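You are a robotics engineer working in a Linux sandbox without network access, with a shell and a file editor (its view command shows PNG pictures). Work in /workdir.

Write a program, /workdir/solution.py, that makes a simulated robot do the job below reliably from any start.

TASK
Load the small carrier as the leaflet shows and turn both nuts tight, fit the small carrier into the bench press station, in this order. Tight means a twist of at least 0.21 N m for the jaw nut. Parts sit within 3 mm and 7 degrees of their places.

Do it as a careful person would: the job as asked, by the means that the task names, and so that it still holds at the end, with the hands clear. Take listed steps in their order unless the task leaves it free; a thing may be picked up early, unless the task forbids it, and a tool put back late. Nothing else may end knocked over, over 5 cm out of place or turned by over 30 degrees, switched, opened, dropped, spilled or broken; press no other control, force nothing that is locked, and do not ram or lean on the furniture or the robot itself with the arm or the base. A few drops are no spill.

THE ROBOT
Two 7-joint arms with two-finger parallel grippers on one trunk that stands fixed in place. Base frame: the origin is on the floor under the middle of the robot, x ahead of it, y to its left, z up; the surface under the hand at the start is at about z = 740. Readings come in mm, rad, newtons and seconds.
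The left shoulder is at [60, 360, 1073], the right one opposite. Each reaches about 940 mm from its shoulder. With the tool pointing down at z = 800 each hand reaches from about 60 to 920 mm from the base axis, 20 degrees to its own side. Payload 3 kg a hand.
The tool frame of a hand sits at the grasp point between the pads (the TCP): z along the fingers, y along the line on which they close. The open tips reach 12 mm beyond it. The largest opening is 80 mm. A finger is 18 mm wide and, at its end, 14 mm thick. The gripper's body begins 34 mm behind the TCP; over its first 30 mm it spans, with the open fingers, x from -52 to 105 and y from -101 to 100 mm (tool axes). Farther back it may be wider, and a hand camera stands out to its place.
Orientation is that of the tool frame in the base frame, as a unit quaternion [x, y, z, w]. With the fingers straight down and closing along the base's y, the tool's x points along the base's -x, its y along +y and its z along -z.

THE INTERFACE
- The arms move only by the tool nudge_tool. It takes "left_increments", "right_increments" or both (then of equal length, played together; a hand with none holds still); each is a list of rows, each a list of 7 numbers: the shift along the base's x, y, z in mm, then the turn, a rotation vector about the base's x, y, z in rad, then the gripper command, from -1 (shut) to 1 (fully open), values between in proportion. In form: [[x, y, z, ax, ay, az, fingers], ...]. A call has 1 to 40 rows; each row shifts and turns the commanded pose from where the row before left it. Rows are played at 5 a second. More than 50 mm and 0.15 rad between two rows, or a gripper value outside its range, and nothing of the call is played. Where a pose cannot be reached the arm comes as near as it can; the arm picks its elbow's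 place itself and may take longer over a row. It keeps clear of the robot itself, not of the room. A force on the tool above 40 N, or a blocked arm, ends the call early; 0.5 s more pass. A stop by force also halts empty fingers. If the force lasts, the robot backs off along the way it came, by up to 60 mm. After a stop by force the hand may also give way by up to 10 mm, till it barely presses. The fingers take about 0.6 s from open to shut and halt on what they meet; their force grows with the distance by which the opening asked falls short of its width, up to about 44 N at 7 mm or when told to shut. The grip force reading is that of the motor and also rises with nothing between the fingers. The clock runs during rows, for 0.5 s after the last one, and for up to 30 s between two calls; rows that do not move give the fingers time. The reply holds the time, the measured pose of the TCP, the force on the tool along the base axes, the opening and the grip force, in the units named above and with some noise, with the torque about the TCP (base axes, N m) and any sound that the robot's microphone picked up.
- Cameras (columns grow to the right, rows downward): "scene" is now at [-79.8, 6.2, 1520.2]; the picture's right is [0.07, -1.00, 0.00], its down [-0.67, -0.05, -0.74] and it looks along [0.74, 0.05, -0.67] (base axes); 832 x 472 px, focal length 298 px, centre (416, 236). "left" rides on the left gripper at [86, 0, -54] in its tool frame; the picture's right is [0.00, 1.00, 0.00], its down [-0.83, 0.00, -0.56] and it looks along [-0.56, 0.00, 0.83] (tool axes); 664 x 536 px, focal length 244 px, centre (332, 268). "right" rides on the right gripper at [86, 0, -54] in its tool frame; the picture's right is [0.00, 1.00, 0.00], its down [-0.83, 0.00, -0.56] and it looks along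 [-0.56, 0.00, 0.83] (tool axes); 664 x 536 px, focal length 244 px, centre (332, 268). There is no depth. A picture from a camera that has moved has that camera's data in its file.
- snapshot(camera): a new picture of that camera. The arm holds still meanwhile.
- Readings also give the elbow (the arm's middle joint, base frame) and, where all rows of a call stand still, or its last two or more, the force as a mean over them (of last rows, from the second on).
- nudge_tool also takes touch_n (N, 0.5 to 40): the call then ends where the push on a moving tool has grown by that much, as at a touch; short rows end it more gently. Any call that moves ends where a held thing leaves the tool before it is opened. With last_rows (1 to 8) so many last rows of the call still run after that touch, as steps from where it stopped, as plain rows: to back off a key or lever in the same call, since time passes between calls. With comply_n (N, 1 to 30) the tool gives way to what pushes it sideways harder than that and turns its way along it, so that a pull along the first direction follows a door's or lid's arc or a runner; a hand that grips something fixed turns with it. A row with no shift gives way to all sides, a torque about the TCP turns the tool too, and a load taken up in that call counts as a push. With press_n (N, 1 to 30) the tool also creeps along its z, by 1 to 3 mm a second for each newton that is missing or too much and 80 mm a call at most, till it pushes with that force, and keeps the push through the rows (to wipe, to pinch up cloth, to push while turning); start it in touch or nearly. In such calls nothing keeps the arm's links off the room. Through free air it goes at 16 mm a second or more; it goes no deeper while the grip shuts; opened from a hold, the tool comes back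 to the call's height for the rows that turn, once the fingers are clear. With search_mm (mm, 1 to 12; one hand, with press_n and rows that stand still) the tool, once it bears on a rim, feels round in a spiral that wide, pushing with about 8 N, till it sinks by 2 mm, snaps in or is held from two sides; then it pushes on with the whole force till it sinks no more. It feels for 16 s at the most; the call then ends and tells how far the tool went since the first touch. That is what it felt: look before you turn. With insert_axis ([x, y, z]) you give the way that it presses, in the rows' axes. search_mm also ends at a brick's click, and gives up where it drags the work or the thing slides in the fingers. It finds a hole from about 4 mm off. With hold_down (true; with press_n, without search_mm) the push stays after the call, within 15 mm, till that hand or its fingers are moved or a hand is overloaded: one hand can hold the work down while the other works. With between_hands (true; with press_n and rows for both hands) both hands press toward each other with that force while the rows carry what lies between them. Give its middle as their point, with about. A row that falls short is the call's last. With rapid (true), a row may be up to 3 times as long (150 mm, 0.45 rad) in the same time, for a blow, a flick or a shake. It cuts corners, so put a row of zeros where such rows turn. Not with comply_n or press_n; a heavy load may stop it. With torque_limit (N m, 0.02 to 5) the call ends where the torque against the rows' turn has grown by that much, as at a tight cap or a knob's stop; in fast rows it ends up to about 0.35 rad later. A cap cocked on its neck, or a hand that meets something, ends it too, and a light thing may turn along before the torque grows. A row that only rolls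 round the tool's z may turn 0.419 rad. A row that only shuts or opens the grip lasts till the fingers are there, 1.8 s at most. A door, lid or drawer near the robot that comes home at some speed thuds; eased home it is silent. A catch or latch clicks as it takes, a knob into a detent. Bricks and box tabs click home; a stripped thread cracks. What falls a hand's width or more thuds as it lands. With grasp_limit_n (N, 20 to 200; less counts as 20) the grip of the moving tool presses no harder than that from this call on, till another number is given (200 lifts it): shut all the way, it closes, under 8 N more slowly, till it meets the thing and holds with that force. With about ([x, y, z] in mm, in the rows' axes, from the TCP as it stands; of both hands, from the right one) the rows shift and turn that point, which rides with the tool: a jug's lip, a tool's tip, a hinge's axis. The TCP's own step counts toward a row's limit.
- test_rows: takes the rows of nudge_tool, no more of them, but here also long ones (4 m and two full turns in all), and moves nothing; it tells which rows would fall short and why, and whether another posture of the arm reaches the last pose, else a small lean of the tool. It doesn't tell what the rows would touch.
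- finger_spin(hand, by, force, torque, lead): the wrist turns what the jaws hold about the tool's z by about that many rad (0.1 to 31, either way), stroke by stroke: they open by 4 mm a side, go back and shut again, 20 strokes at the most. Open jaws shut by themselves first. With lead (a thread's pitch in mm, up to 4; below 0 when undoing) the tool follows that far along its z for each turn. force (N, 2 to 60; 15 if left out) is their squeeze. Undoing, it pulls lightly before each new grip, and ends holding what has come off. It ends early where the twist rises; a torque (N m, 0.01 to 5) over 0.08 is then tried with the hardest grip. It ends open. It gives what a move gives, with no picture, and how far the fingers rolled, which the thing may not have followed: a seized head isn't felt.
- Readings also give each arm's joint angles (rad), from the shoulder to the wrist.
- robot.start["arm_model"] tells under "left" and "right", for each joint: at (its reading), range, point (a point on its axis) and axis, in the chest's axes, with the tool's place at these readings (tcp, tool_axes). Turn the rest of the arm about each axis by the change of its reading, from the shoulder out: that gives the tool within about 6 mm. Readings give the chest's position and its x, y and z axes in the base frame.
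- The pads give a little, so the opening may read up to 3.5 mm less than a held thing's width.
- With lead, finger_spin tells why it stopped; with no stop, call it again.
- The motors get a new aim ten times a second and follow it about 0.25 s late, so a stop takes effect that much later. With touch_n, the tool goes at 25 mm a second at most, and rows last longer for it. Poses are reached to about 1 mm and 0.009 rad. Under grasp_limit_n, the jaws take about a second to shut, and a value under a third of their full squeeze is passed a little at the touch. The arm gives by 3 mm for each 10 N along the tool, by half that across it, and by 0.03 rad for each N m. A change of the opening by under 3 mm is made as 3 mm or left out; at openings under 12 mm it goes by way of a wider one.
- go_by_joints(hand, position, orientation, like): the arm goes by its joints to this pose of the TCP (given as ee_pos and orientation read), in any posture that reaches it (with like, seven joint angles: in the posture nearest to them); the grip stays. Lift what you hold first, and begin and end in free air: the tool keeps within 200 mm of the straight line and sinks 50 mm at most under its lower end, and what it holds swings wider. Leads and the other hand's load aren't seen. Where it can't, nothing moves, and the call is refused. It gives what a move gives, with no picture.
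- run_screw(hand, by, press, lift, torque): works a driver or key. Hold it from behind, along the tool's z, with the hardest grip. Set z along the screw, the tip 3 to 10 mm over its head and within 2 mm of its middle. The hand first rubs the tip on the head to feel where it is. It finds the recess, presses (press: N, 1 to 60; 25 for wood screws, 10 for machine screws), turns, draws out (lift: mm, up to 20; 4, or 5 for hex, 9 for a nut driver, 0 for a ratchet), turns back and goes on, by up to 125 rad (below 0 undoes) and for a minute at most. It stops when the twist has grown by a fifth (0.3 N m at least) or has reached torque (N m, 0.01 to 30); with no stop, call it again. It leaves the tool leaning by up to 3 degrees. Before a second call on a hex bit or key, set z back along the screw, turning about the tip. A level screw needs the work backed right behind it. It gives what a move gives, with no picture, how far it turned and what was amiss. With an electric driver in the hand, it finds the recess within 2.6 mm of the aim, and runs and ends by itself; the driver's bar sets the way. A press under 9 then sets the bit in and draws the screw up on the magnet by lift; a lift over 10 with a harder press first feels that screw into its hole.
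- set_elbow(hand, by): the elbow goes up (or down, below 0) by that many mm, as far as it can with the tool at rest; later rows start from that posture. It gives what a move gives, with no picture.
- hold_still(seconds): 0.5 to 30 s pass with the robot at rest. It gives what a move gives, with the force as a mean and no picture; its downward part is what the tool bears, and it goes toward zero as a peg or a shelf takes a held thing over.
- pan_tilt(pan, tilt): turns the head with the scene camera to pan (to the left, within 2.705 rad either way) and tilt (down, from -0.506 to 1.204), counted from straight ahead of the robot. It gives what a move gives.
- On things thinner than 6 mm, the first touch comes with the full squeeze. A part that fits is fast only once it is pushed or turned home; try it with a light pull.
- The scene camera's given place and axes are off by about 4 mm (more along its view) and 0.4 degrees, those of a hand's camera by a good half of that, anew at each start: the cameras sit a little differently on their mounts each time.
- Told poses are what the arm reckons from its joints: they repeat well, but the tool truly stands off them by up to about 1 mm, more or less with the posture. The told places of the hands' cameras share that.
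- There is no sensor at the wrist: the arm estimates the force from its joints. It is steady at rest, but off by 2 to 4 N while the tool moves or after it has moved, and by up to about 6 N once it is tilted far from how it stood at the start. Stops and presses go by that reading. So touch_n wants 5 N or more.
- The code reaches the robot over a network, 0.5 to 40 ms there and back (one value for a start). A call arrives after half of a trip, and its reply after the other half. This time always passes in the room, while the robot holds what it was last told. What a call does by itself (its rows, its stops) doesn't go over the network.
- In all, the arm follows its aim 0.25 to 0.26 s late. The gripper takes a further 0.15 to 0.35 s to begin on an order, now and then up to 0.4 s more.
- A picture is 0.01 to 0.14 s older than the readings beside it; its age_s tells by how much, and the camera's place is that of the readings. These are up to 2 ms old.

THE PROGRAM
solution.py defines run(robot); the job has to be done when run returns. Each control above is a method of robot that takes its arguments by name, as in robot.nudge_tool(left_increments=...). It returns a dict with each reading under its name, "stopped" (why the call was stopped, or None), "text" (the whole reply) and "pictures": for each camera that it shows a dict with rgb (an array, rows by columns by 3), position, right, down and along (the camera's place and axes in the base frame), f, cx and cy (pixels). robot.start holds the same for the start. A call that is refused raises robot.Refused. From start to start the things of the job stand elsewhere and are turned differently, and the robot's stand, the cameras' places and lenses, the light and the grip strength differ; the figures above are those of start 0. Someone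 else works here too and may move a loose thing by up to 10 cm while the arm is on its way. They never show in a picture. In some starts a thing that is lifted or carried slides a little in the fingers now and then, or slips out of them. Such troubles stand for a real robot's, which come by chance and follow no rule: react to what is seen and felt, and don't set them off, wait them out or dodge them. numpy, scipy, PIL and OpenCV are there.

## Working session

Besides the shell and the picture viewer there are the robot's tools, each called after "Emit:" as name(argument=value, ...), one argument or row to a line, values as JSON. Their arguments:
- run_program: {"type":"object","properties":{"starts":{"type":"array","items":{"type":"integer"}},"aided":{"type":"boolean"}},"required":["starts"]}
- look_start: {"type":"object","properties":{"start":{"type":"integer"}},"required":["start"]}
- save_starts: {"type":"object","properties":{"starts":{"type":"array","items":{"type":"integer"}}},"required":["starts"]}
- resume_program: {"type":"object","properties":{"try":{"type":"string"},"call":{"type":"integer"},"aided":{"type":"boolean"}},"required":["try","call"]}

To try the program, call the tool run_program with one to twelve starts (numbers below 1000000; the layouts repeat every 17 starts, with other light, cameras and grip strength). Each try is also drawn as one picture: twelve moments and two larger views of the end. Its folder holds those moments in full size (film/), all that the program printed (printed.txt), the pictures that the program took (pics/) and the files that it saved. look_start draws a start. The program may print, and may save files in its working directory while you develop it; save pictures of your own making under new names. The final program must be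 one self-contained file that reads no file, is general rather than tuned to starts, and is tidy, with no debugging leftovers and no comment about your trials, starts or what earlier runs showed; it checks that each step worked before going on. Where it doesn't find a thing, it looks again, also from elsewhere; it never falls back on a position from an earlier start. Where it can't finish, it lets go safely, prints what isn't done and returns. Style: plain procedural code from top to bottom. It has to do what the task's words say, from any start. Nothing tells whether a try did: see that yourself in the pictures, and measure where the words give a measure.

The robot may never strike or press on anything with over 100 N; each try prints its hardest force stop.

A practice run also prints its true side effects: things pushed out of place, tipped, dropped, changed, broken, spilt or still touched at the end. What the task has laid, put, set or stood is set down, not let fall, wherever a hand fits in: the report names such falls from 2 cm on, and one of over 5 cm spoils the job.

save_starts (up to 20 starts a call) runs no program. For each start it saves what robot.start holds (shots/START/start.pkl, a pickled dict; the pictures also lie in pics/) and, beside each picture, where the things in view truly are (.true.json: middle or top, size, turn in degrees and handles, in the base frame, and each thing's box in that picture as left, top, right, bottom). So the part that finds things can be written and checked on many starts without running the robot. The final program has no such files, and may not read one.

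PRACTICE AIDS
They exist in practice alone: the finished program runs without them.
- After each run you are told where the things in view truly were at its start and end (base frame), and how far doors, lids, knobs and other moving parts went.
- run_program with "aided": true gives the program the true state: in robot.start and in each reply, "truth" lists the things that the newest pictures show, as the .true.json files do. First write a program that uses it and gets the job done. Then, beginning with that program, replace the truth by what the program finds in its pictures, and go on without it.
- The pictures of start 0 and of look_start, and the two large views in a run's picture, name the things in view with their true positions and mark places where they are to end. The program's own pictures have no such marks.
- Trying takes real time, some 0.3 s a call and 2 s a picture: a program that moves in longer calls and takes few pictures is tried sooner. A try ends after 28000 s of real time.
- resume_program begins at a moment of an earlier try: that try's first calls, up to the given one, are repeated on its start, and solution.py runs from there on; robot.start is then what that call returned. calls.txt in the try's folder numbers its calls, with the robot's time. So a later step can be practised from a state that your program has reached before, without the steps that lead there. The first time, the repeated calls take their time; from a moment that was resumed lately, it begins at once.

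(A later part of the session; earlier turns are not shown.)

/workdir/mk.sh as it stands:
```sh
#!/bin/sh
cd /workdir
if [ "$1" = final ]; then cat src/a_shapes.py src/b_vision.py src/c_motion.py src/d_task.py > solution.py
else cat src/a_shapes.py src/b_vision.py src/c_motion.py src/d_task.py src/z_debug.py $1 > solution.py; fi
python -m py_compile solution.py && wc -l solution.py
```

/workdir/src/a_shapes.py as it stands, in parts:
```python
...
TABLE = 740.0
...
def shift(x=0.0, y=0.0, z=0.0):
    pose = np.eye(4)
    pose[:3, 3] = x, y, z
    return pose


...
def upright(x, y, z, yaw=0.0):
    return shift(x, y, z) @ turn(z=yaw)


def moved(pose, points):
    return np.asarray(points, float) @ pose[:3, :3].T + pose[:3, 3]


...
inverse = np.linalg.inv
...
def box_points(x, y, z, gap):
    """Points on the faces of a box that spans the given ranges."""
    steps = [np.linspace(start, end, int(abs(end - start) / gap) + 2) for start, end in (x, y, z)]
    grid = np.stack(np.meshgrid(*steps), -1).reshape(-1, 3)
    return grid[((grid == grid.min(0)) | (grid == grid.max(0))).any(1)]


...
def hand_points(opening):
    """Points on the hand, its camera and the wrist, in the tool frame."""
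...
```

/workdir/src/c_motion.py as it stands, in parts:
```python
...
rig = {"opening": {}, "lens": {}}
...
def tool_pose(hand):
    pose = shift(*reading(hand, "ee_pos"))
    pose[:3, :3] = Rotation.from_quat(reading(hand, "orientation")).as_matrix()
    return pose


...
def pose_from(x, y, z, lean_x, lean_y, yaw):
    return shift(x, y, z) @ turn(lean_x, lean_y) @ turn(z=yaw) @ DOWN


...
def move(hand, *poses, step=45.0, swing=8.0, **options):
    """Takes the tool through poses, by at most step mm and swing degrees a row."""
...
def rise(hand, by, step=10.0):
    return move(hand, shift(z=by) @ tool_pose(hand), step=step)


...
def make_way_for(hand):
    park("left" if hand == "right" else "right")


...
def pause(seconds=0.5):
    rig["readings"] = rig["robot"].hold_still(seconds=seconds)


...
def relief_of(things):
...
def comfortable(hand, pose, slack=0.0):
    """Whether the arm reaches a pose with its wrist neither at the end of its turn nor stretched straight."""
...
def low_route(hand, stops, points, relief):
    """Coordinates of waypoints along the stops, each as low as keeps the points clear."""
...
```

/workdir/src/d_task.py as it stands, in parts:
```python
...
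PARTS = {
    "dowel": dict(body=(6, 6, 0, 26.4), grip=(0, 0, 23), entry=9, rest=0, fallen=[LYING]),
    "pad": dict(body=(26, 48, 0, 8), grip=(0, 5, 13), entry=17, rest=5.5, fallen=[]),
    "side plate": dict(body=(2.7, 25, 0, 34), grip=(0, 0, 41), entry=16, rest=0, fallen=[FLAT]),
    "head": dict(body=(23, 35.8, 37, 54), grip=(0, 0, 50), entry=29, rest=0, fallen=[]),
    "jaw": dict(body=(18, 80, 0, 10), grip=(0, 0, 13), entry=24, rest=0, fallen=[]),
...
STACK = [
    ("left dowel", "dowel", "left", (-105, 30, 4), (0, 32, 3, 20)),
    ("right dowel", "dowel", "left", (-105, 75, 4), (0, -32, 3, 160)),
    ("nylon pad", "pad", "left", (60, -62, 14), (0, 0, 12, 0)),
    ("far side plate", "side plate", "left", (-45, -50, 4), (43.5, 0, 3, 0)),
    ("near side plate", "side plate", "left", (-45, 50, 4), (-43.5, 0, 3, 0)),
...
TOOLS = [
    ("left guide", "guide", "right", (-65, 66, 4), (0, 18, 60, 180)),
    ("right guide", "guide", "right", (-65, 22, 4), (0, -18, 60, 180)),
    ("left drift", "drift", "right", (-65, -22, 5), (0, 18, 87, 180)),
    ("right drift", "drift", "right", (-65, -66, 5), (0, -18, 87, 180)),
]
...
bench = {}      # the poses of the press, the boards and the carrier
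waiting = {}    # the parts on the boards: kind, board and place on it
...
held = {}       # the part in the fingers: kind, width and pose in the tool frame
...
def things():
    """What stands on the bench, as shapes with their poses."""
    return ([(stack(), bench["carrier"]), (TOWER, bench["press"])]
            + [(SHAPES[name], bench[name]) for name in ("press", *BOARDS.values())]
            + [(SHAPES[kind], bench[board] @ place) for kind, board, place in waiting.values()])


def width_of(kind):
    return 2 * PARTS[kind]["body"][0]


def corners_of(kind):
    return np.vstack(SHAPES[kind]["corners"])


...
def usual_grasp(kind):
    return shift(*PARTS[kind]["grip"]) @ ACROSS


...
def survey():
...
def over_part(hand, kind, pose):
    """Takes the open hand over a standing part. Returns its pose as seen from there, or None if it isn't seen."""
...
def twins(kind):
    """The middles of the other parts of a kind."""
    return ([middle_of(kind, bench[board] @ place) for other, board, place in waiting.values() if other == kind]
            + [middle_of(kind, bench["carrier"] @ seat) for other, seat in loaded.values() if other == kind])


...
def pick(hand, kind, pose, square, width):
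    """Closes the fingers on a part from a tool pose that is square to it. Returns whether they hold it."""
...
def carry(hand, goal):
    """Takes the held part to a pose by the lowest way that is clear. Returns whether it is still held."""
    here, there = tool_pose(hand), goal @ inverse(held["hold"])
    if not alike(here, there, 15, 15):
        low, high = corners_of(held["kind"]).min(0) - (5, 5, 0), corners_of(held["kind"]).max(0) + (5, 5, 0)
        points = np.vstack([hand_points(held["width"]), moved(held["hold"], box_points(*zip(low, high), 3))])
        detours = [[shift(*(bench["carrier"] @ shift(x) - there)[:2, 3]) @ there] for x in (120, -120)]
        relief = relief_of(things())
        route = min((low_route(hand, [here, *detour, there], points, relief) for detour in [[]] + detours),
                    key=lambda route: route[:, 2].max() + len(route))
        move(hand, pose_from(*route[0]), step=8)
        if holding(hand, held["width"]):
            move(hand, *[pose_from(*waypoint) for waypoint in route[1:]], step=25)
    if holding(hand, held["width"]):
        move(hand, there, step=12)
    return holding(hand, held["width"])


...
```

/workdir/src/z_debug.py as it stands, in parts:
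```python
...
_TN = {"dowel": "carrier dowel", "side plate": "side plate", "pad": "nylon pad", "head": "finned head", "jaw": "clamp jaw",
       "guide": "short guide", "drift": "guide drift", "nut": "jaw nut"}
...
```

```bash
cd /workdir && python - <<'EOF'
s=open('src/d_task.py').read()
def rep(a,b):
    global s
    assert s.count(a)==1,(s.count(a),a)
    s=s.replace(a,b)
rep('''        detours = [[shift(*(bench["carrier"] @ shift(x) - there)[:2, 3]) @ there] for x in (120, -120)]
        relief = relief_of(things())
        route = min((low_route(hand, [here, *detour, there], points, relief) for detour in [[]] + detours),
                    key=lambda route: route[:, 2].max() + len(route))
''','''        detour, relief = shift(*(bench["carrier"] @ shift(110) - there)[:2, 3]) @ there, relief_of(things())
        ways = [[here, there]] + ([[here, detour, there]] if comfortable(hand, detour, 5) else [])
        route = min((low_route(hand, way, points, relief) for way in ways), key=lambda route: route[:, 2].max() + len(route))
''')
open('src/d_task.py','w').write(s)
EOF
cat > src/_x6.py <<'EOF'


def _run(robot):
    rig.update(robot=robot, readings=robot.start, opening={"left": 80, "right": 80}, lens={})
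    seed = int(abs(robot.start["left_ee_pos"][0]) * 1000 + robot.start["pictures"]["scene"]["rgb"].sum() % 1000)
    rng = np.random.default_rng(seed)
    survey()
    for name, kind, hand, _, seat in [STACK[k] for k in (0, 1, 3, 7, 8)] + TOOLS:
        kind, board, home = waiting.pop(name)
        make_way_for(hand)
        pose = over_part(hand, kind, bench[board] @ home)
        if pose is None or not pick(hand, kind, pose, pose @ usual_grasp(kind), width_of(kind)):
            print("no pick", name); continue
        goal = shift(z=PARTS[kind]["entry"] + 11) @ upright(640, 90, TABLE) @ upright(*seat)
        here, there = tool_pose(hand), goal @ inverse(held["hold"])
        low, high = corners_of(held["kind"]).min(0) - (5, 5, 0), corners_of(held["kind"]).max(0) + (5, 5, 0)
        points = np.vstack([hand_points(held["width"]), moved(held["hold"], box_points(*zip(low, high), 3))])
        route = low_route(hand, [here, there], points, relief_of(things()))
        move(hand, pose_from(*route[0]), step=8)
        k = rng.integers(1, 6)
        rows = [[*(b - a)[:3], 0, 0, np.radians((b - a)[5]), -1 if n < k else (held["width"] + 5) / 40 - 1] for n, (a, b) in enumerate(zip(route, route[1:k + 4]))]
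        out = robot.r.nudge_tool(**{f"{hand}_increments": rows})
        rig["readings"] = out; rig["opening"][hand] = 40
        last = route[k]
        track = []
        for dt in (0, 0.5, 0.5, 1, 2, 4, 8):
            if dt: pause(dt)
            if dt == 1: rise(hand, 50, 25)
            L = [t for t in rig["readings"]["truth"] if t["name"] == _TN[kind]]
            t = min(L, key=lambda t: np.linalg.norm(np.array(t["centre"]) - (track[-1][:3] if track else (*last[:2], 760))) + 1000 * any(np.linalg.norm(np.array(t["centre"]) - w[:3, 3]) < 6 for w in twins(kind))) if L else None
            if t: track.append([*t["centre"], t["tilt"]])
        print("DROP", name, "k", k, "at", last[:3], "bottom", round(last[2] - PARTS[kind]["grip"][2]), "track", *["(%d %d %d t%d)" % tuple(t) for t in track])
EOF
./mk.sh src/_x6.py
```

```text
1566 solution.py
```

Emit:
run_program(
  starts=[25,1,34],
  aided=true,
)

```text
start 25: the program ran to its end; ended at 162 s after 90 calls; force stops 0; side effects: sc nut0 is still touched; picture: runs/026_start25/film.png
truly, at the start (base frame, mm): small carrier middle [677.0, 41.0, 789.0], turned -93.0 degrees; carrier dowel middle [615.0, 440.0, 757.0], turned -73.0 degrees; side plate middle [679.0, 433.0, 767.0], turned -73.0 degrees; carrier dowel middle [628.0, 396.0, 757.0], turned -73.0 degrees; side plate middle [708.0, 337.0, 767.0], turned -73.0 degrees; nylon pad middle [812.0, 356.0, 758.0], turned -73.0 degrees; finned head middle [776.0, 475.0, 781.0], turned -73.0 degrees; clamp jaw middle [873.0, -210.0, 763.0], turned -112.0 degrees; short guide middle [779.0, -102.0, 764.0], turned -112.0 degrees; guide drift middle [746.0, -183.0, 761.0], turned -112.0 degrees; short guide middle [762.0, -142.0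, 764.0], turned -112.0 degrees; guide drift middle [730.0, -224.0, 761.0], turned -112.0 degrees; jaw nut middle [825.0, -148.0, 765.0], turned -112.0 degrees; jaw nut middle [795.0, -222.0, 765.0], turned -112.0 degrees; bench press station top [910.0, 90.0, 770.0], turned -90.0 degrees; jaw board middle [815.0, -187.0, 752.0], turned -112.0 degrees
truly, at the end (base frame, mm): small carrier middle [677.0, 41.0, 789.0], turned -93.0 degrees; carrier dowel middle [615.0, 395.0, 767.0], turned -61.0 degrees; side plate middle [679.0, 433.0, 767.0], turned -73.0 degrees; carrier dowel middle [631.0, 333.0, 760.0], turned 5.0 degrees; side plate middle [678.0, 216.0, 742.0], turned -3.0 degrees; nylon pad middle [812.0, 356.0, 758.0], turned -73.0 degrees; finned head middle [776.0, 475.0, 781.0], turned -73.0 degrees; clamp jaw middle [872.0, -210.0, 763.0], turned -112.0 degrees; short guide middle [779.0, -102.0, 764.0], turned -112.0 degrees; guide drift middle [746.0, -183.0, 761.0], turned -112.0 degrees; short guide middle [762.0, -142.0, 764.0], turned -112.0 degrees; guide drift middle [730.0, -224.0, 761.0], turned -112.0 degrees; jaw nut middle [825.0, -148.0, 787.0], turned -112.0 degrees; jaw nut middle [768.0, -157.0, 773.0], turned -160.0 degrees; bench press station top [910.0, 90.0, 770.0], turned -90.0 degrees; jaw board middle [815.0, -187.0, 752.0], turned -112.0 degrees
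 -0.8] Tz 0.24 w 29.2 0.1  
  27.0 c20    l pick {} [627.  396.  767.2] F [0.7, 0.9, -0.3] Tz 0.25 w 10.9 26.8  
DROP left dowel k 2 at [629.  353.9 788.4] bottom 765 track (629 351 767 t0) (629 351 767 t0) (629 351 767 t0) (629 351 767 t0) (629 351 767 t0) (629 351 767 t0) (629 351 767 t0)
  56.2 c31   #31 over_part dowel (614.7 438.5 744.0 y176.9 t0.0) share 0.87 | true-est [0.3 1.5] z [744.0, 770.0] yaw 17.0 tilt 0
  59.3 c34    l pick {'touch_n': 8} [614.6 437.8 767. ] F [1.0, 1.0, 0.0] Tz 0.17 w 28.9 0.1  
  60.6 c35    l pick {} [614.6 437.8 767. ] F [0.9, 0.9, 0.1] Tz 0.18 w 10.9 27.0  
DROP right dowel k 1 at [616.  416.7 788.2] bottom 765 track (615 395 767 t0) (615 395 767 t0) (615 395 767 t0) (615 395 767 t0) (615 395 767 t0) (615 395 767 t0) (615 395 767 t0)
  89.8 c46   #46 over_part side plate (707.9 336.6 744.0 y17.0 t0.0) share 0.96 | true-est [0.1 0.4] z [744.0, 790.0] yaw 17.0 tilt 0
  93.0 c49    l pick {'touch_n': 8} [707.7 336.  785.2] F [-0.3, 0.3, -1.4] Tz 0.18 w 22.1 0.1  
  94.3 c50    l pick {} [707.8 336.  785. ] F [0.4, 0.5, -1.4] Tz 0.16 w 4.8 27.0  
DROP far side plate k 3 at [701.7 274.4 807.2] bottom 766 track (692 214 763 t90) (678 216 742 t90) (678 216 742 t90) (678 216 742 t90) (678 216 742 t90) (678 216 742 t90) (678 216 742 t90)
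 124.8 c62   #62 over_part nut (795.1 -222.9 758.0 y158.4 t0.0) share 0.98 | true-est [-0.1  0.9] z [758.0, 773.0] yaw -22.0 tilt 0
 128.0 c65    r pick {'touch_n': 8} [ 794.8 -222.1  771.3] F [-0.1, 1.9, 2.1] Tz 0.02 w 46.9 0.0  
 129.8 c66    r pick {} [ 794.8 -222.3  770.8] F [0.3, 1.6, 1.4] Tz 0.0 w 29.2 26.8  
DROP left nut k 3 at [ 770.4 -162.5  808.9] bottom 795 track (768 -157 773 t90) (768 -157 773 t90) (768 -157 773 t90) (768 -157 773 t90) (768 -157 773 t90) (768 -157 773 t90) (768 -157 773 t90)
 156.3 c77   #77 over_part nut (824.5 -148.2 758.0 y158.4 t0.0) share 0.98 | true-est [0.5 0.2] z [758.0, 773.0] yaw -22.0 tilt 0
 159.5 c80    r pick {'touch_n': 8} [ 824.7 -148.8  771.1] F [1.2, 1.3, 2.5] Tz 0.1 w 47.3 0.1  
 161.1 c81    r pick {} [ 824.5 -148.6  770.9] F [0.6, 0.5, 1.8] Tz 0.09 w 29.2 26.9  
Traceback (most recent call last):
  File "solution.py", line 1556, in _run
    out = robot.r.nudge_tool(**{f"{hand}_increments": rows})
Refused: row 6 steps farther than a row can; nothing moved

start 1: the program ran to its end; ended at 175 s after 97 calls; force stops 0; side effects: sc guide0 is still touched; picture: runs/026_start1/film.png
truly, at the start (base frame, mm): small carrier middle [653.0, 122.0, 789.0], turned -89.0 degrees; carrier dowel middle [652.0, 483.0, 757.0], turned -105.0 degrees; side plate middle [703.0, 444.0, 767.0], turned -105.0 degrees; carrier dowel middle [640.0, 440.0, 757.0], turned -105.0 degrees; side plate middle [678.0, 347.0, 767.0], turned -105.0 degrees; nylon pad middle [777.0, 309.0, 758.0], turned -105.0 degrees; finned head middle [808.0, 429.0, 781.0], turned -105.0 degrees; clamp jaw middle [769.0, -145.0, 763.0], turned -107.0 degrees; short guide middle [667.0, -44.0, 764.0], turned -107.0 degrees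; guide drift middle [641.0, -128.0, 761.0], turned -107.0 degrees; short guide middle [654.0, -86.0, 764.0], turned -107.0 degrees; guide drift middle [628.0, -170.0, 761.0], turned -107.0 degrees; jaw nut middle [717.0, -87.0, 765.0], turned -107.0 degrees; jaw nut middle [693.0, -163.0, 765.0], turned -107.0 degrees; bench press station top [910.0, 90.0, 770.0], turned -90.0 degrees; jaw board middle [710.0, -127.0, 752.0], turned -107.0 degrees
truly, at the end (base frame, mm): small carrier middle [653.0, 122.0, 789.0], turned -89.0 degrees; carrier dowel middle [662.0, 439.0, 760.0], turned -138.0 degrees; side plate middle [703.0, 444.0, 767.0], turned -105.0 degrees; carrier dowel middle [640.0, 335.0, 767.0], turned -100.0 degrees; side plate middle [672.0, 220.0, 772.0], turned -89.0 degrees; nylon pad middle [777.0, 309.0, 758.0], turned -105.0 degrees; finned head middle [808.0, 429.0, 781.0], turned -105.0 degrees; clamp jaw middle [769.0, -145.0, 763.0], turned -107.0 degrees; short guide middle [667.0, -45.0, 790.0], turned -107.0 degrees; guide drift middle [641.0, -128.0, 761.0], turned -107.0 degrees; short guide middle [654.0, -86.0, 764.0], turned -107.0 degrees; guide drift middle [628.0, -170.0, 761.0], turned -107.0 degrees; jaw nut middle [717.0, -87.0, 765.0], turned -107.0 degrees; jaw nut middle [683.0, -98.0, 765.0], turned -104.0 degrees; bench press station top [910.0, 90.0, 770.0], turned -90.0 degrees; jaw board middle [710.0, -127.0, 752.0], turned -107.0 degrees
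31   #31 over_part dowel (651.9 482.5 744.0 y145.5 t0.0) share 0.90 | true-est [0.1 0.5] z [744.0, 770.0] yaw -15.0 tilt 0
  61.7 c34    l pick {'touch_n': 8} [652.  482.7 767.3] F [0.2, -1.0, 1.1] Tz -0.09 w 28.9 0.0  
  63.1 c35    l pick {} [652.  482.8 767.3] F [-0.5, -1.1, 0.9] Tz -0.09 w 11.0 34.2  
DROP right dowel k 1 at [651.4 461.6 788.5] bottom 766 track (662 439 760 t90) (662 439 760 t90) (662 439 760 t90) (662 439 760 t90) (662 439 760 t90) (662 439 760 t90) (662 439 760 t90)
  92.8 c46   #46 over_part side plate (678.3 346.5 744.0 y-14.6 t0.0) share 0.98 | true-est [-0.3  0.5] z [744.0, 790.0] yaw -15.0 tilt 0
  96.0 c49    l pick {'touch_n': 8} [678.8 346.  785.1] F [1.4, -1.1, 1.3] Tz -0.08 w 22.0 0.0  
  97.3 c50    l pick {} [678.8 346.  785.1] F [1.6, -1.2, 1.7] Tz -0.09 w 4.6 34.4  
DROP far side plate k 4 at [680.4 260.5 807.3] bottom 766 track (672 220 772 t67) (672 220 772 t67) (672 220 772 t67) (672 220 772 t67) (672 220 772 t67) (672 220 772 t67) (672 220 772 t67)
 129.4 c62   #62 over_part nut (692.7 -163.7 758.2 y162.7 t0.0) share 0.95 | true-est [0.3 0.7] z [758.0, 773.0] yaw -17.0 tilt 0
 132.6 c65    r pick {'touch_n': 8} [ 693.  -164.1  771.6] F [0.8, 1.4, 0.3] Tz -0.01 w 47.0 0.1  
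 134.0 c66    r pick {} [ 692.8 -164.2  771.2] F [0.3, 0.2, -0.3] Tz -0.07 w 29.2 33.9  
DROP left nut k 2 at [ 685.8 -121.6  809.2] bottom 796 track (683 -97 765 t0) (683 -97 765 t0) (683 -97 765 t0) (683 -97 765 t0) (683 -97 765 t0) (683 -97 765 t0) (683 -97 765 t0)
 160.1 c77   #77 over_part nut (716.6 -87.3 758.1 y162.7 t0.0) share 0.95 | true-est [0.4 0.3] z [758.0, 773.0] yaw -17.0 tilt 0
 163.3 c80    r pick {'touch_n': 8} [717.9 -86.9 785.1] F [1.8, 0.1, 1.6] Tz -0.03 w 47.0 0.1 STOP  the force on the tool changed by as much as  
no pick right nut
 168.6 c84   #84 over_part guide (667.3 -44.3 744.0 y162.7 t0.0) share 0.82 | true-est [-0.3  0.3] z [744.0, 784.0] yaw -17.0 tilt 0
 171.8 c87    r pick {'touch_n': 8} [667.7 -44.1 781.5] F [-0.7, 0.6, 0.0] Tz -0.13 w 28.2 0.0  
 173.1 c88    r pick {} [667.7 -44.  781.4] F [-0.4, 0.6, 0.2] Tz -0.08 w 11.3 33.8  
Traceback (most recent call last):
  File "solution.py", line 1556, in _run
    out = robot.r.nudge_tool(**{f"{hand}_increments": rows})
Refused: row 8 steps farther than a row can; nothing moved

start 34: the program ran to its end; ended at 312 s after 158 calls; force stops 0; side effects: none; picture: runs/026_start34/film.png
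truly, at the start (base frame, mm): small carrier middle [701.0, 57.0, 789.0], turned -58.0 degrees; carrier dowel middle [657.0, 482.0, 757.0], turned -95.0 degrees; side plate middle [715.0, 452.0, 767.0], turned -95.0 degrees; carrier dowel middle [654.0, 437.0, 757.0], turned -95.0 degrees; side plate middle [707.0, 352.0, 767.0], turned -95.0 degrees; nylon pad middle [811.0, 332.0, 758.0], turned -95.0 degrees; finned head middle [821.0, 456.0, 781.0], turned -95.0 degrees; clamp jaw middle [803.0, -202.0, 763.0], turned -89.0 degrees; short guide middle [675.0, -137.0, 764.0], turned -89.0 degrees; guide drift middle [676.0, -225.0, 761.0], turned -89.0 degrees; short guide middle [675.0, -181.0, 764.0], turned -89.0 degrees; guide drift middle [676.0, -269.0, 761.0], turned -89.0 degrees; jaw nut middle [735.0, -162.0, 765.0], turned -89.0 degrees; jaw nut middle [736.0, -242.0, 765.0], turned -89.0 degrees; bench press station top [910.0, 90.0, 770.0], turned -90.0 degrees; jaw board middle [741.0, -202.0, 752.0], turned -89.0 degrees
truly, at the end (base frame, mm): small carrier middle [701.0, 57.0, 789.0], turned -58.0 degrees; carrier dowel middle [654.0, 408.0, 767.0], turned -94.0 degrees; side plate middle [715.0, 452.0, 767.0], turned -95.0 degrees; carrier dowel middle [648.0, 302.0, 767.0], turned -93.0 degrees; side plate middle [696.0, 223.0, 763.0], turned -92.0 degrees; nylon pad middle [811.0, 332.0, 758.0], turned -95.0 degrees; finned head middle [821.0, 456.0, 781.0], turned -95.0 degrees; clamp jaw middle [803.0, -202.0, 763.0], turned -89.0 degrees; short guide middle [657.0, -9.0, 760.0], turned -90.0 degrees; guide drift middle [665.0, -101.0, 756.0], turned 87.0 degrees; short guide middle [659.0, -54.0, 746.0], turned -173.0 degrees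; guide drift middle [667.0, -154.0, 766.0], turned 0.0 degrees; jaw nut middle [702.0, -96.0, 751.0], turned -89.0 degrees; jaw nut middle [724.0, -195.0, 765.0], turned -90.0 degrees; bench press station top [910.0, 90.0, 770.0], turned -90.0 degrees; jaw board middle [741.0, -202.0, 752.0], turned -89.0 degrees
.3  1.8] z [758.0, 773.0] yaw 1.0 tilt 0
 161.9 c80    r pick {'touch_n': 8} [ 735.3 -163.8  771.7] F [-1.7, -1.6, -1.4] Tz 0.05 w 47.2 0.0  
 163.2 c81    r pick {} [ 735.3 -163.8  771.3] F [-1.4, -1.8, -1.1] Tz 0.13 w 29.0 41.8  
DROP right nut k 3 at [ 706.7 -107.5  792. ] bottom 779 track (702 -96 751 t40) (702 -96 751 t40) (702 -96 751 t40) (702 -96 751 t40) (702 -96 751 t40) (702 -96 751 t40) (702 -96 751 t40)
 189.4 c92   #92 over_part guide (675.2 -138.5 744.0 y-179.4 t0.0) share 0.92 | true-est [-0.2  1.5] z [744.0, 784.0] yaw 1.0 tilt 0
 192.6 c95    r pick {'touch_n': 8} [ 674.8 -138.5  781.3] F [-1.3, -1.9, -4.1] Tz 0.09 w 29.0 0.3  
 193.9 c96    r pick {} [ 674.9 -138.4  781.3] F [0.1, -2.6, -2.3] Tz 0.09 w 11.2 41.7  
DROP left guide k 5 at [660.4 -35.7 825.7] bottom 788 track (657 -9 760 t0) (657 -9 760 t0) (657 -9 760 t0) (657 -9 760 t0) (657 -9 760 t0) (657 -9 760 t0) (657 -9 760 t0)
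 221.0 c107   #107 over_part guide (675.4 -182.3 744.1 y-179.4 t0.0) share 0.92 | true-est [-0.4  1.3] z [744.0, 784.0] yaw 1.0 tilt 0
 224.3 c110    r pick {'touch_n': 8} [ 675.4 -182.6  781.8] F [-1.9, -2.8, -2.9] Tz 0.05 w 28.3 0.0  
 225.6 c111    r pick {} [ 675.5 -182.5  781.9] F [0.2, -3.5, -1.5] Tz 0.09 w 11.2 42.0  
DROP right guide k 4 at [663.7 -97.7 807.5] bottom 770 track (662 -78 760 t0) (662 -78 760 t0) (662 -78 760 t0) (662 -78 760 t0) (662 -78 760 t0) (662 -78 760 t0) (662 -78 760 t0)
 252.5 c122   #122 over_part drift (676.1 -226.5 745.2 y-179.4 t0.0) share 0.96 | true-est [-0.1  1.5] z [745.0, 778.0] yaw 1.0 tilt 0
 255.7 c125    r pick {'touch_n': 8} [ 676.2 -226.1  771.4] F [-0.1, -1.9, -0.4] Tz -0.04 w 32.2 0.0  
 257.0 c126    r pick {} [ 676.2 -226.1  771.4] F [0.1, -2.0, 0.2] Tz 0.02 w 15.0 42.1  
DROP left drift k 3 at [ 669.4 -163.4  796.6] bottom 770 track (665 -101 756 t127) (665 -101 756 t127) (665 -101 756 t127) (665 -101 756 t127) (665 -101 756 t127) (665 -101 756 t127) (665 -101 756 t127)
 284.2 c137   #137 over_part drift (676.6 -270.9 745.2 y-179.4 t0.0) share 0.93 | true-est [-0.6  1.9] z [745.0, 778.0] yaw 1.0 tilt 0
 287.4 c140    r pick {'touch_n': 8} [ 676.5 -270.9  771.9] F [-0.7, -0.9, -0.6] Tz -0.05 w 31.8 0.1  
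 288.7 c141    r pick {} [ 676.6 -270.9  771.9] F [-1.0, -1.3, -1.0] Tz -0.04 w 15.0 42.0  
DROP right drift k 4 at [ 667.5 -185.2  797.1] bottom 770 track (667 -154 766 t90) (667 -154 766 t90) (667 -154 766 t90) (667 -154 766 t90) (667 -154 766 t90) (667 -154 766 t90) (667 -154 766 t90)
 312.1 c149 RETURNED
```

```bash
cd /workdir; grep -h -E 'DROP|no pick' runs/026_*/printed.txt
```

```text
DROP left dowel k 4 at [640.7 355.1 798. ] bottom 775 track (640 335 767 t0) (640 335 767 t0) (640 335 767 t0) (640 335 767 t0) (640 335 767 t0) (640 335 767 t0) (640 335 767 t0)
DROP right dowel k 1 at [651.4 461.6 788.5] bottom 766 track (662 439 760 t90) (662 439 760 t90) (662 439 760 t90) (662 439 760 t90) (662 439 760 t90) (662 439 760 t90) (662 439 760 t90)
DROP far side plate k 4 at [680.4 260.5 807.3] bottom 766 track (672 220 772 t67) (672 220 772 t67) (672 220 772 t67) (672 220 772 t67) (672 220 772 t67) (672 220 772 t67) (672 220 772 t67)
DROP left nut k 2 at [ 685.8 -121.6  809.2] bottom 796 track (683 -97 765 t0) (683 -97 765 t0) (683 -97 765 t0) (683 -97 765 t0) (683 -97 765 t0) (683 -97 765 t0) (683 -97 765 t0)
no pick right nut
DROP left dowel k 2 at [629.  353.9 788.4] bottom 765 track (629 351 767 t0) (629 351 767 t0) (629 351 767 t0) (629 351 767 t0) (629 351 767 t0) (629 351 767 t0) (629 351 767 t0)
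DROP right dowel k 1 at [616.  416.7 788.2] bottom 765 track (615 395 767 t0) (615 395 767 t0) (615 395 767 t0) (615 395 767 t0) (615 395 767 t0) (615 395 767 t0) (615 395 767 t0)
DROP far side plate k 3 at [701.7 274.4 807.2] bottom 766 track (692 214 763 t90) (678 216 742 t90) (678 216 742 t90) (678 216 742 t90) (678 216 742 t90) (678 216 742 t90) (678 216 742 t90)
DROP left nut k 3 at [ 770.4 -162.5  808.9] bottom 795 track (768 -157 773 t90) (768 -157 773 t90) (768 -157 773 t90) (768 -157 773 t90) (768 -157 773 t90) (768 -157 773 t90) (768 -157 773 t90)
DROP left dowel k 5 at [648.9 332.5 787.3] bottom 764 track (648 302 767 t0) (648 302 767 t0) (648 302 767 t0) (648 302 767 t0) (648 302 767 t0) (648 302 767 t0) (648 302 767 t0)
DROP right dowel k 3 at [654.4 417.7 788. ] bottom 765 track (654 408 767 t0) (654 408 767 t0) (654 408 767 t0) (654 408 767 t0) (654 408 767 t0) (654 408 767 t0) (654 408 767 t0)
DROP far side plate k 5 at [697.3 243.5 807. ] bottom 766 track (696 223 763 t0) (696 223 763 t0) (696 223 763 t0) (696 223 763 t0) (696 223 763 t0) (696 223 763 t0) (696 223 763 t0)
DROP left nut k 1 at [ 731.6 -223.6  798.4] bottom 785 track (724 -195 765 t0) (724 -195 765 t0) (724 -195 765 t0) (724 -195 765 t0) (724 -195 765 t0) (724 -195 765 t0) (724 -195 765 t0)
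DROP right nut k 3 at [ 706.7 -107.5  792. ] bottom 779 track (702 -96 751 t40) (702 -96 751 t40) (702 -96 751 t40) (702 -96 751 t40) (702 -96 751 t40) (702 -96 751 t40) (702 -96 751 t40)
DROP left guide k 5 at [660.4 -35.7 825.7] bottom 788 track (657 -9 760 t0) (657 -9 760 t0) (657 -9 760 t0) (657 -9 760 t0) (657 -9 760 t0) (657 -9 760 t0) (657 -9 760 t0)
DROP right guide k 4 at [663.7 -97.7 807.5] bottom 770 track (662 -78 760 t0) (662 -78 760 t0) (662 -78 760 t0) (662 -78 760 t0) (662 -78 760 t0) (662 -78 760 t0) (662 -78 760 t0)
DROP left drift k 3 at [ 669.4 -163.4  796.6] bottom 770 track (665 -101 756 t127) (665 -101 756 t127) (665 -101 756 t127) (665 -101 756 t127) (665 -101 756 t127) (665 -101 756 t127) (665 -101 756 t127)
DROP right drift k 4 at [ 667.5 -185.2  797.1] bottom 770 track (667 -154 766 t90) (667 -154 766 t90) (667 -154 766 t90) (667 -154 766 t90) (667 -154 766 t90) (667 -154 766 t90) (667 -154 766 t90)
```

```bash
cd /workdir && ls && wc -l src/* && cat mk.sh && cat src/a_shapes.py
```

```text
__pycache__
cal.pkl
devlib.py
e1.py
e10.py
e11.py
e12.py
e13.py
e2.py
e3.py
e4.py
e5.py
e6.py
e7.py
e8.py
e9.py
geo.py
lens.pkl
lib2.py
logs.py
m_cal.py
m_cal2.py
m_car.py
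m_fin0.py
m_jaw.py
m_press.py
mk.sh
off.py
off2.py
old
pics
pl.sh
res.py
runs
sheet.py
shots
solution.py
src
start0
summ.py
t.py
t1.py
t10.py
t2.py
t3.py
t4.py
t5.py
t6.py
t7.py
t8.py
t9.py
vis0.py
x1.py
x2.py
x3.py
    9 src/_inj.py
   26 src/_res.py
   44 src/_x4.py
   35 src/_x5.py
   32 src/_x6.py
  214 src/a_shapes.py
  190 src/b_vision.py
  212 src/c_motion.py
  747 src/d_task.py
  171 src/z_debug.py
 1680 total
#!/bin/sh
cd /workdir
if [ "$1" = final ]; then cat src/a_shapes.py src/b_vision.py src/c_motion.py src/d_task.py > solution.py
else cat src/a_shapes.py src/b_vision.py src/c_motion.py src/d_task.py src/z_debug.py $1 > solution.py; fi
python -m py_compile solution.py && wc -l solution.py
"""Loads the small carrier, tightens its nuts and fits it into the bench press.

Things are found by matching edge models of them to the pictures of the hand cameras.
Lengths are in mm, angles in degrees, and a pose is a 4 x 4 matrix in the base frame.
"""
import functools

import cv2
import numpy as np
from scipy.ndimage import gaussian_filter1d, maximum_filter, maximum_filter1d
from scipy.spatial import ConvexHull
from scipy.spatial.transform import Rotation

TABLE = 740.0
SHOULDER = {"left": np.array([60.0, 360.0, 1073.0]), "right": np.array([60.0, -360.0, 1073.0])}
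SIDE = {"left": 1, "right": -1}


# ---------------------------------------------------------------- poses

def shift(x=0.0, y=0.0, z=0.0):
    pose = np.eye(4)
    pose[:3, 3] = x, y, z
    return pose


def turn(x=0.0, y=0.0, z=0.0):
    pose = np.eye(4)
    pose[:3, :3] = Rotation.from_rotvec([x, y, z], degrees=True).as_matrix()
    return pose


def upright(x, y, z, yaw=0.0):
    return shift(x, y, z) @ turn(z=yaw)


def moved(pose, points):
    return np.asarray(points, float) @ pose[:3, :3].T + pose[:3, 3]


def yaw_of(pose):
    return np.degrees(np.arctan2(pose[1, 0] - pose[0, 1], pose[0, 0] + pose[1, 1]))


def tilt_of(pose):
    return np.degrees(np.arccos(np.clip(pose[2, 2], -1, 1)))


def wrapped(angle, period=360.0):
    return (angle + period / 2) % period - period / 2


def apart(one, other):
    return np.linalg.norm(one[:2, 3] - other[:2, 3])


def alike(one, other, distance, angle):
    between = Rotation.from_matrix(one[:3, :3].T @ other[:3, :3])
    return apart(one, other) < distance and np.degrees(between.magnitude()) < angle


inverse = np.linalg.inv
DOWN = turn(y=180)
LENS = shift(85.7, 0, -54.6) @ turn(y=-34.2) @ turn(z=90)


# ---------------------------------------------------------------- shapes
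# A shape has edges (a point and a direction in each row), rods (x, y, radius, bottom, top),
# whose outline depends on where they are seen from, and convex solids, as planes and as corners.

def shape_of(edges=(), rods=(), solids=(), corners=()):
    return {"edges": np.reshape(edges, (-1, 6)), "rods": list(rods), "solids": list(solids), "corners": list(corners)}


def joined(*shapes):
    return shape_of(np.vstack([shape["edges"] for shape in shapes]),
                    *[[item for shape in shapes for item in shape[key]] for key in ("rods", "solids", "corners")])


def placed(shape, pose):
    edges = np.hstack([moved(pose, shape["edges"][:, :3]), shape["edges"][:, 3:] @ pose[:3, :3].T])
    rods = [(*moved(pose, (x, y, 0))[:2], r, z0 + pose[2, 3], z1 + pose[2, 3])
            for x, y, r, z0, z1 in shape["rods"]]
    return shape_of(edges, rods, [solid @ inverse(pose) for solid in shape["solids"]],
                    [moved(pose, corners) for corners in shape["corners"]])


def line(start, end, gap):
    start, way = np.array(start, float), np.subtract(end, start)
    length = np.linalg.norm(way)
    count = max(2, int(length / gap))
    along = (np.arange(count)[:, None] + 0.5) / count
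    return np.hstack([start + along * way, np.tile(way / length, (count, 1))])


def path(corners, gap):
    return shape_of(np.vstack([line(a, b, gap) for a, b in zip(corners, corners[1:])]))


def ring(x, y, z, radius):
    angles = np.linspace(0, 2 * np.pi, int(10 + 2 * radius), endpoint=False)
    cos, sin = np.cos(angles), np.sin(angles)
    return shape_of(np.stack([x + radius * cos, y + radius * sin, z + 0 * cos, -sin, cos, 0 * cos], 1))


def frame(x, y, z, half_x, half_y, gap, corner=1.0):
    sides = []
    for s in (1, -1):
        sides.append(line((x - half_x + corner, y + s * half_y, z), (x + half_x - corner, y + s * half_y, z), gap))
        sides.append(line((x + s * half_x, y - half_y + corner, z), (x + s * half_x, y + half_y - corner, z), gap))
    return shape_of(np.vstack(sides))


def hull(points):
    return shape_of(solids=[np.unique(ConvexHull(points).equations.round(5), axis=0)], corners=[np.array(points, float)])


def box(x, y, half_x, half_y, bottom, top):
    return hull([(x + a * half_x, y + b * half_y, z) for a in (1, -1) for b in (1, -1) for z in (bottom, top)])


def slab(x, y, half_x, half_y, bottom, top, gap, corner=1.0):
    return joined(frame(x, y, top, half_x, half_y, gap, corner), frame(x, y, bottom, half_x, half_y, gap, corner),
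                  box(x, y, half_x, half_y, bottom, top))


def rod(x, y, radius, bottom, top):
    ends = np.vstack([ring(x, y, z, radius)["edges"][:, :3] for z in (bottom, top)])
    return joined(shape_of(rods=[(x, y, radius, bottom + 1, top - 1)]), hull(ends))


def cylinder(radius, bottom, top, chamfer):
    rims = joined(ring(0, 0, bottom + chamfer, radius), ring(0, 0, top - chamfer, radius),
                  ring(0, 0, top, radius - chamfer))
    return joined(rims, shape_of(rods=[(0, 0, radius, bottom + chamfer, top - chamfer)]), hull(rims["edges"][:, :3]))


def both_sides(build):
    return joined(build(1), build(-1))


PLATE_OUTLINE = [(-25, 0), (25, 0), (25, 34), (13, 46), (-13, 46), (-25, 34), (-25, 0)]
RAIL_OUTLINE = [(45, 82), (-39, 82), (-70, 94), (-70, 110), (45, 110)]

SHAPES = {
    "carrier": joined(
        slab(0, 0, 54, 80, 0, 12, 6, corner=5),
        both_sides(lambda s: joined(ring(0, 32 * s, 12, 6.4), rod(0, 66 * s, 3.7, 12, 97),
                                    frame(43.5 * s, 0, 19, 2.55, 25.2, 5), frame(43.5 * s, 0, 19, 8, 32, 6),
                                    box(43.5 * s, 0, 8, 32, 12, 19))),
        frame(-64, 0, 30, 10, 16, 6), box(-64, 0, 10, 16, 0, 30),
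        box(-110, 0, 36, 14, 9, 37), box(-149.5, 0, 3.5, 20, 2, 43)),
    "press": joined(
        path([(-73, -100, 30), (-73, 100, 30)], 7), path([(-73, -100, 24), (-73, 100, 24)], 7),
        path([(56, -75, 30), (56, 75, 30)], 7), box(17, 0, 90, 110, 0, 30),
        both_sides(lambda s: joined(path([(x, y * s, 42) for x, y in RAIL_OUTLINE], 6),
                                    path([(x, y * s, 30) for x, y in RAIL_OUTLINE[:3]], 6),
                                    hull([(x, y * s, z) for x, y in RAIL_OUTLINE for z in (30, 42)])))),
    "head board": joined(slab(0, 0, 130, 125, 0, 14, 12, corner=10),
                         box(-105, 52.5, 7, 30, 13, 14.2), box(-45, 0, 4, 76, 13, 14.2)),
    "jaw board": joined(slab(0, 0, 95, 95, 0, 18, 10, corner=10),
                        box(-65, 0, 7, 73, 17, 18.2), both_sides(lambda s: box(-5.5, 40 * s, 3, 3, 17, 24))),
    "dowel": cylinder(6, 0, 26.4, 1),
    "pad": joined(slab(0, 0, 26, 48, 0, 8, 4, corner=4), both_sides(lambda s: ring(0, 32 * s, 8, 6.4))),
    "side plate": joined(
        both_sides(lambda s: joined(path([(2.7 * s, y, z) for y, z in PLATE_OUTLINE], 3),
                                    path([(-2, 25 * s, 34), (2, 25 * s, 34)], 1),
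                                    path([(-2, 13 * s, 46), (2, 13 * s, 46)], 1),
                                    path([(-2, 25 * s, 0), (2, 25 * s, 0)], 1))),
        hull([(x, y, z) for x in (2.7, -2.7) for y, z in PLATE_OUTLINE])),
    "head": joined(
        slab(0, 0, 38.8, 48, 1, 36.6, 5, corner=6), slab(0, 0, 23, 35.8, 36.6, 54, 4, corner=6),
        both_sides(lambda s: ring(0, 18 * s, 53.7, 6))),
    "jaw": joined(slab(0, 0, 18, 80, 0, 10, 5, corner=4),
                  both_sides(lambda s: joined(ring(0, 18 * s, 10, 7.9), ring(0, 66 * s, 10, 4.5)))),
    "nut": joined(cylinder(15, 5.6, 14.6, 0.05), ring(0, 0, 14.6, 4.3), rod(0, 0, 8, 0, 5.6), ring(0, 0, 0, 8)),
    "guide": joined(cylinder(5.8, 0, 40, 0.6), ring(0, 0, 40, 3.4)),
    "drift": joined(cylinder(7.7, 13, 33, 0.7), rod(0, 0, 2.9, 0, 13)),
}


def finger_solids(opening):
    """The two fingers, in the tool frame."""
    inner = opening / 2
    outline = [(8, -4), (14, -4), (28, -19), (28, -40), (14, -40)]
    return both_sides(lambda s: joined(box(0, s * (inner + 7), 9.5, 7, -5.5, 11),
                                       hull([(x, s * (inner + y), z) for x in (10, -10) for y, z in outline])))


def box_points(x, y, z, gap):
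    """Points on the faces of a box that spans the given ranges."""
    steps = [np.linspace(start, end, int(abs(end - start) / gap) + 2) for start, end in (x, y, z)]
    grid = np.stack(np.meshgrid(*steps), -1).reshape(-1, 3)
    return grid[((grid == grid.min(0)) | (grid == grid.max(0))).any(1)]


@functools.cache
def hand_points(opening):
    """Points on the hand, its camera and the wrist, in the tool frame."""
    fingers = [box_points((-half, half), (s * (opening / 2 + inner), s * (opening / 2 + outer)), z, 2.5)
               for half, inner, outer, z in ((9, 0, 15, (-4, 12)), (10, 8, 22, (-12, -4)), (11, 10, 29, (-34, -12)))
               for s in (1, -1)]
    rest = [box_points(x, (-half, half), z, 4)
            for x, half, z in (((-22, 22), 104, (-42, -33)), ((-32, 32), 104, (-108, -42)), ((-50, -32), 18, (-80, -42)),
                               ((32, 104), 17, (-85, -57)), ((70, 90), 17, (-57, -47)),
                               ((-55, 55), 55, (-150, -108)), ((-70, 70), 70, (-270, -150)))]
    return np.vstack(fingers + rest)


def pad_edges(opening):
    """The edges of the black pads that the hand's camera sees, in the tool frame."""
    runs = [((8.7, 1, 9.7), (8.7, 8, 9.7)), ((8.7, 9.45, 9.4), (8.7, 9.6, -3.1)), ((6.7, 9.25, -4.6), (-7.3, 9.25, -4.6)),
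            ((-9.3, 3, -5), (-9.3, 8, -5)), ((-9.3, 0.4, 0.9), (-9.3, 0.4, -3.6))]
    return joined(*[path([(x, s * (opening / 2 + y), z) for x, y, z in run], 0.8) for run in runs for s in (1, -1)])
```

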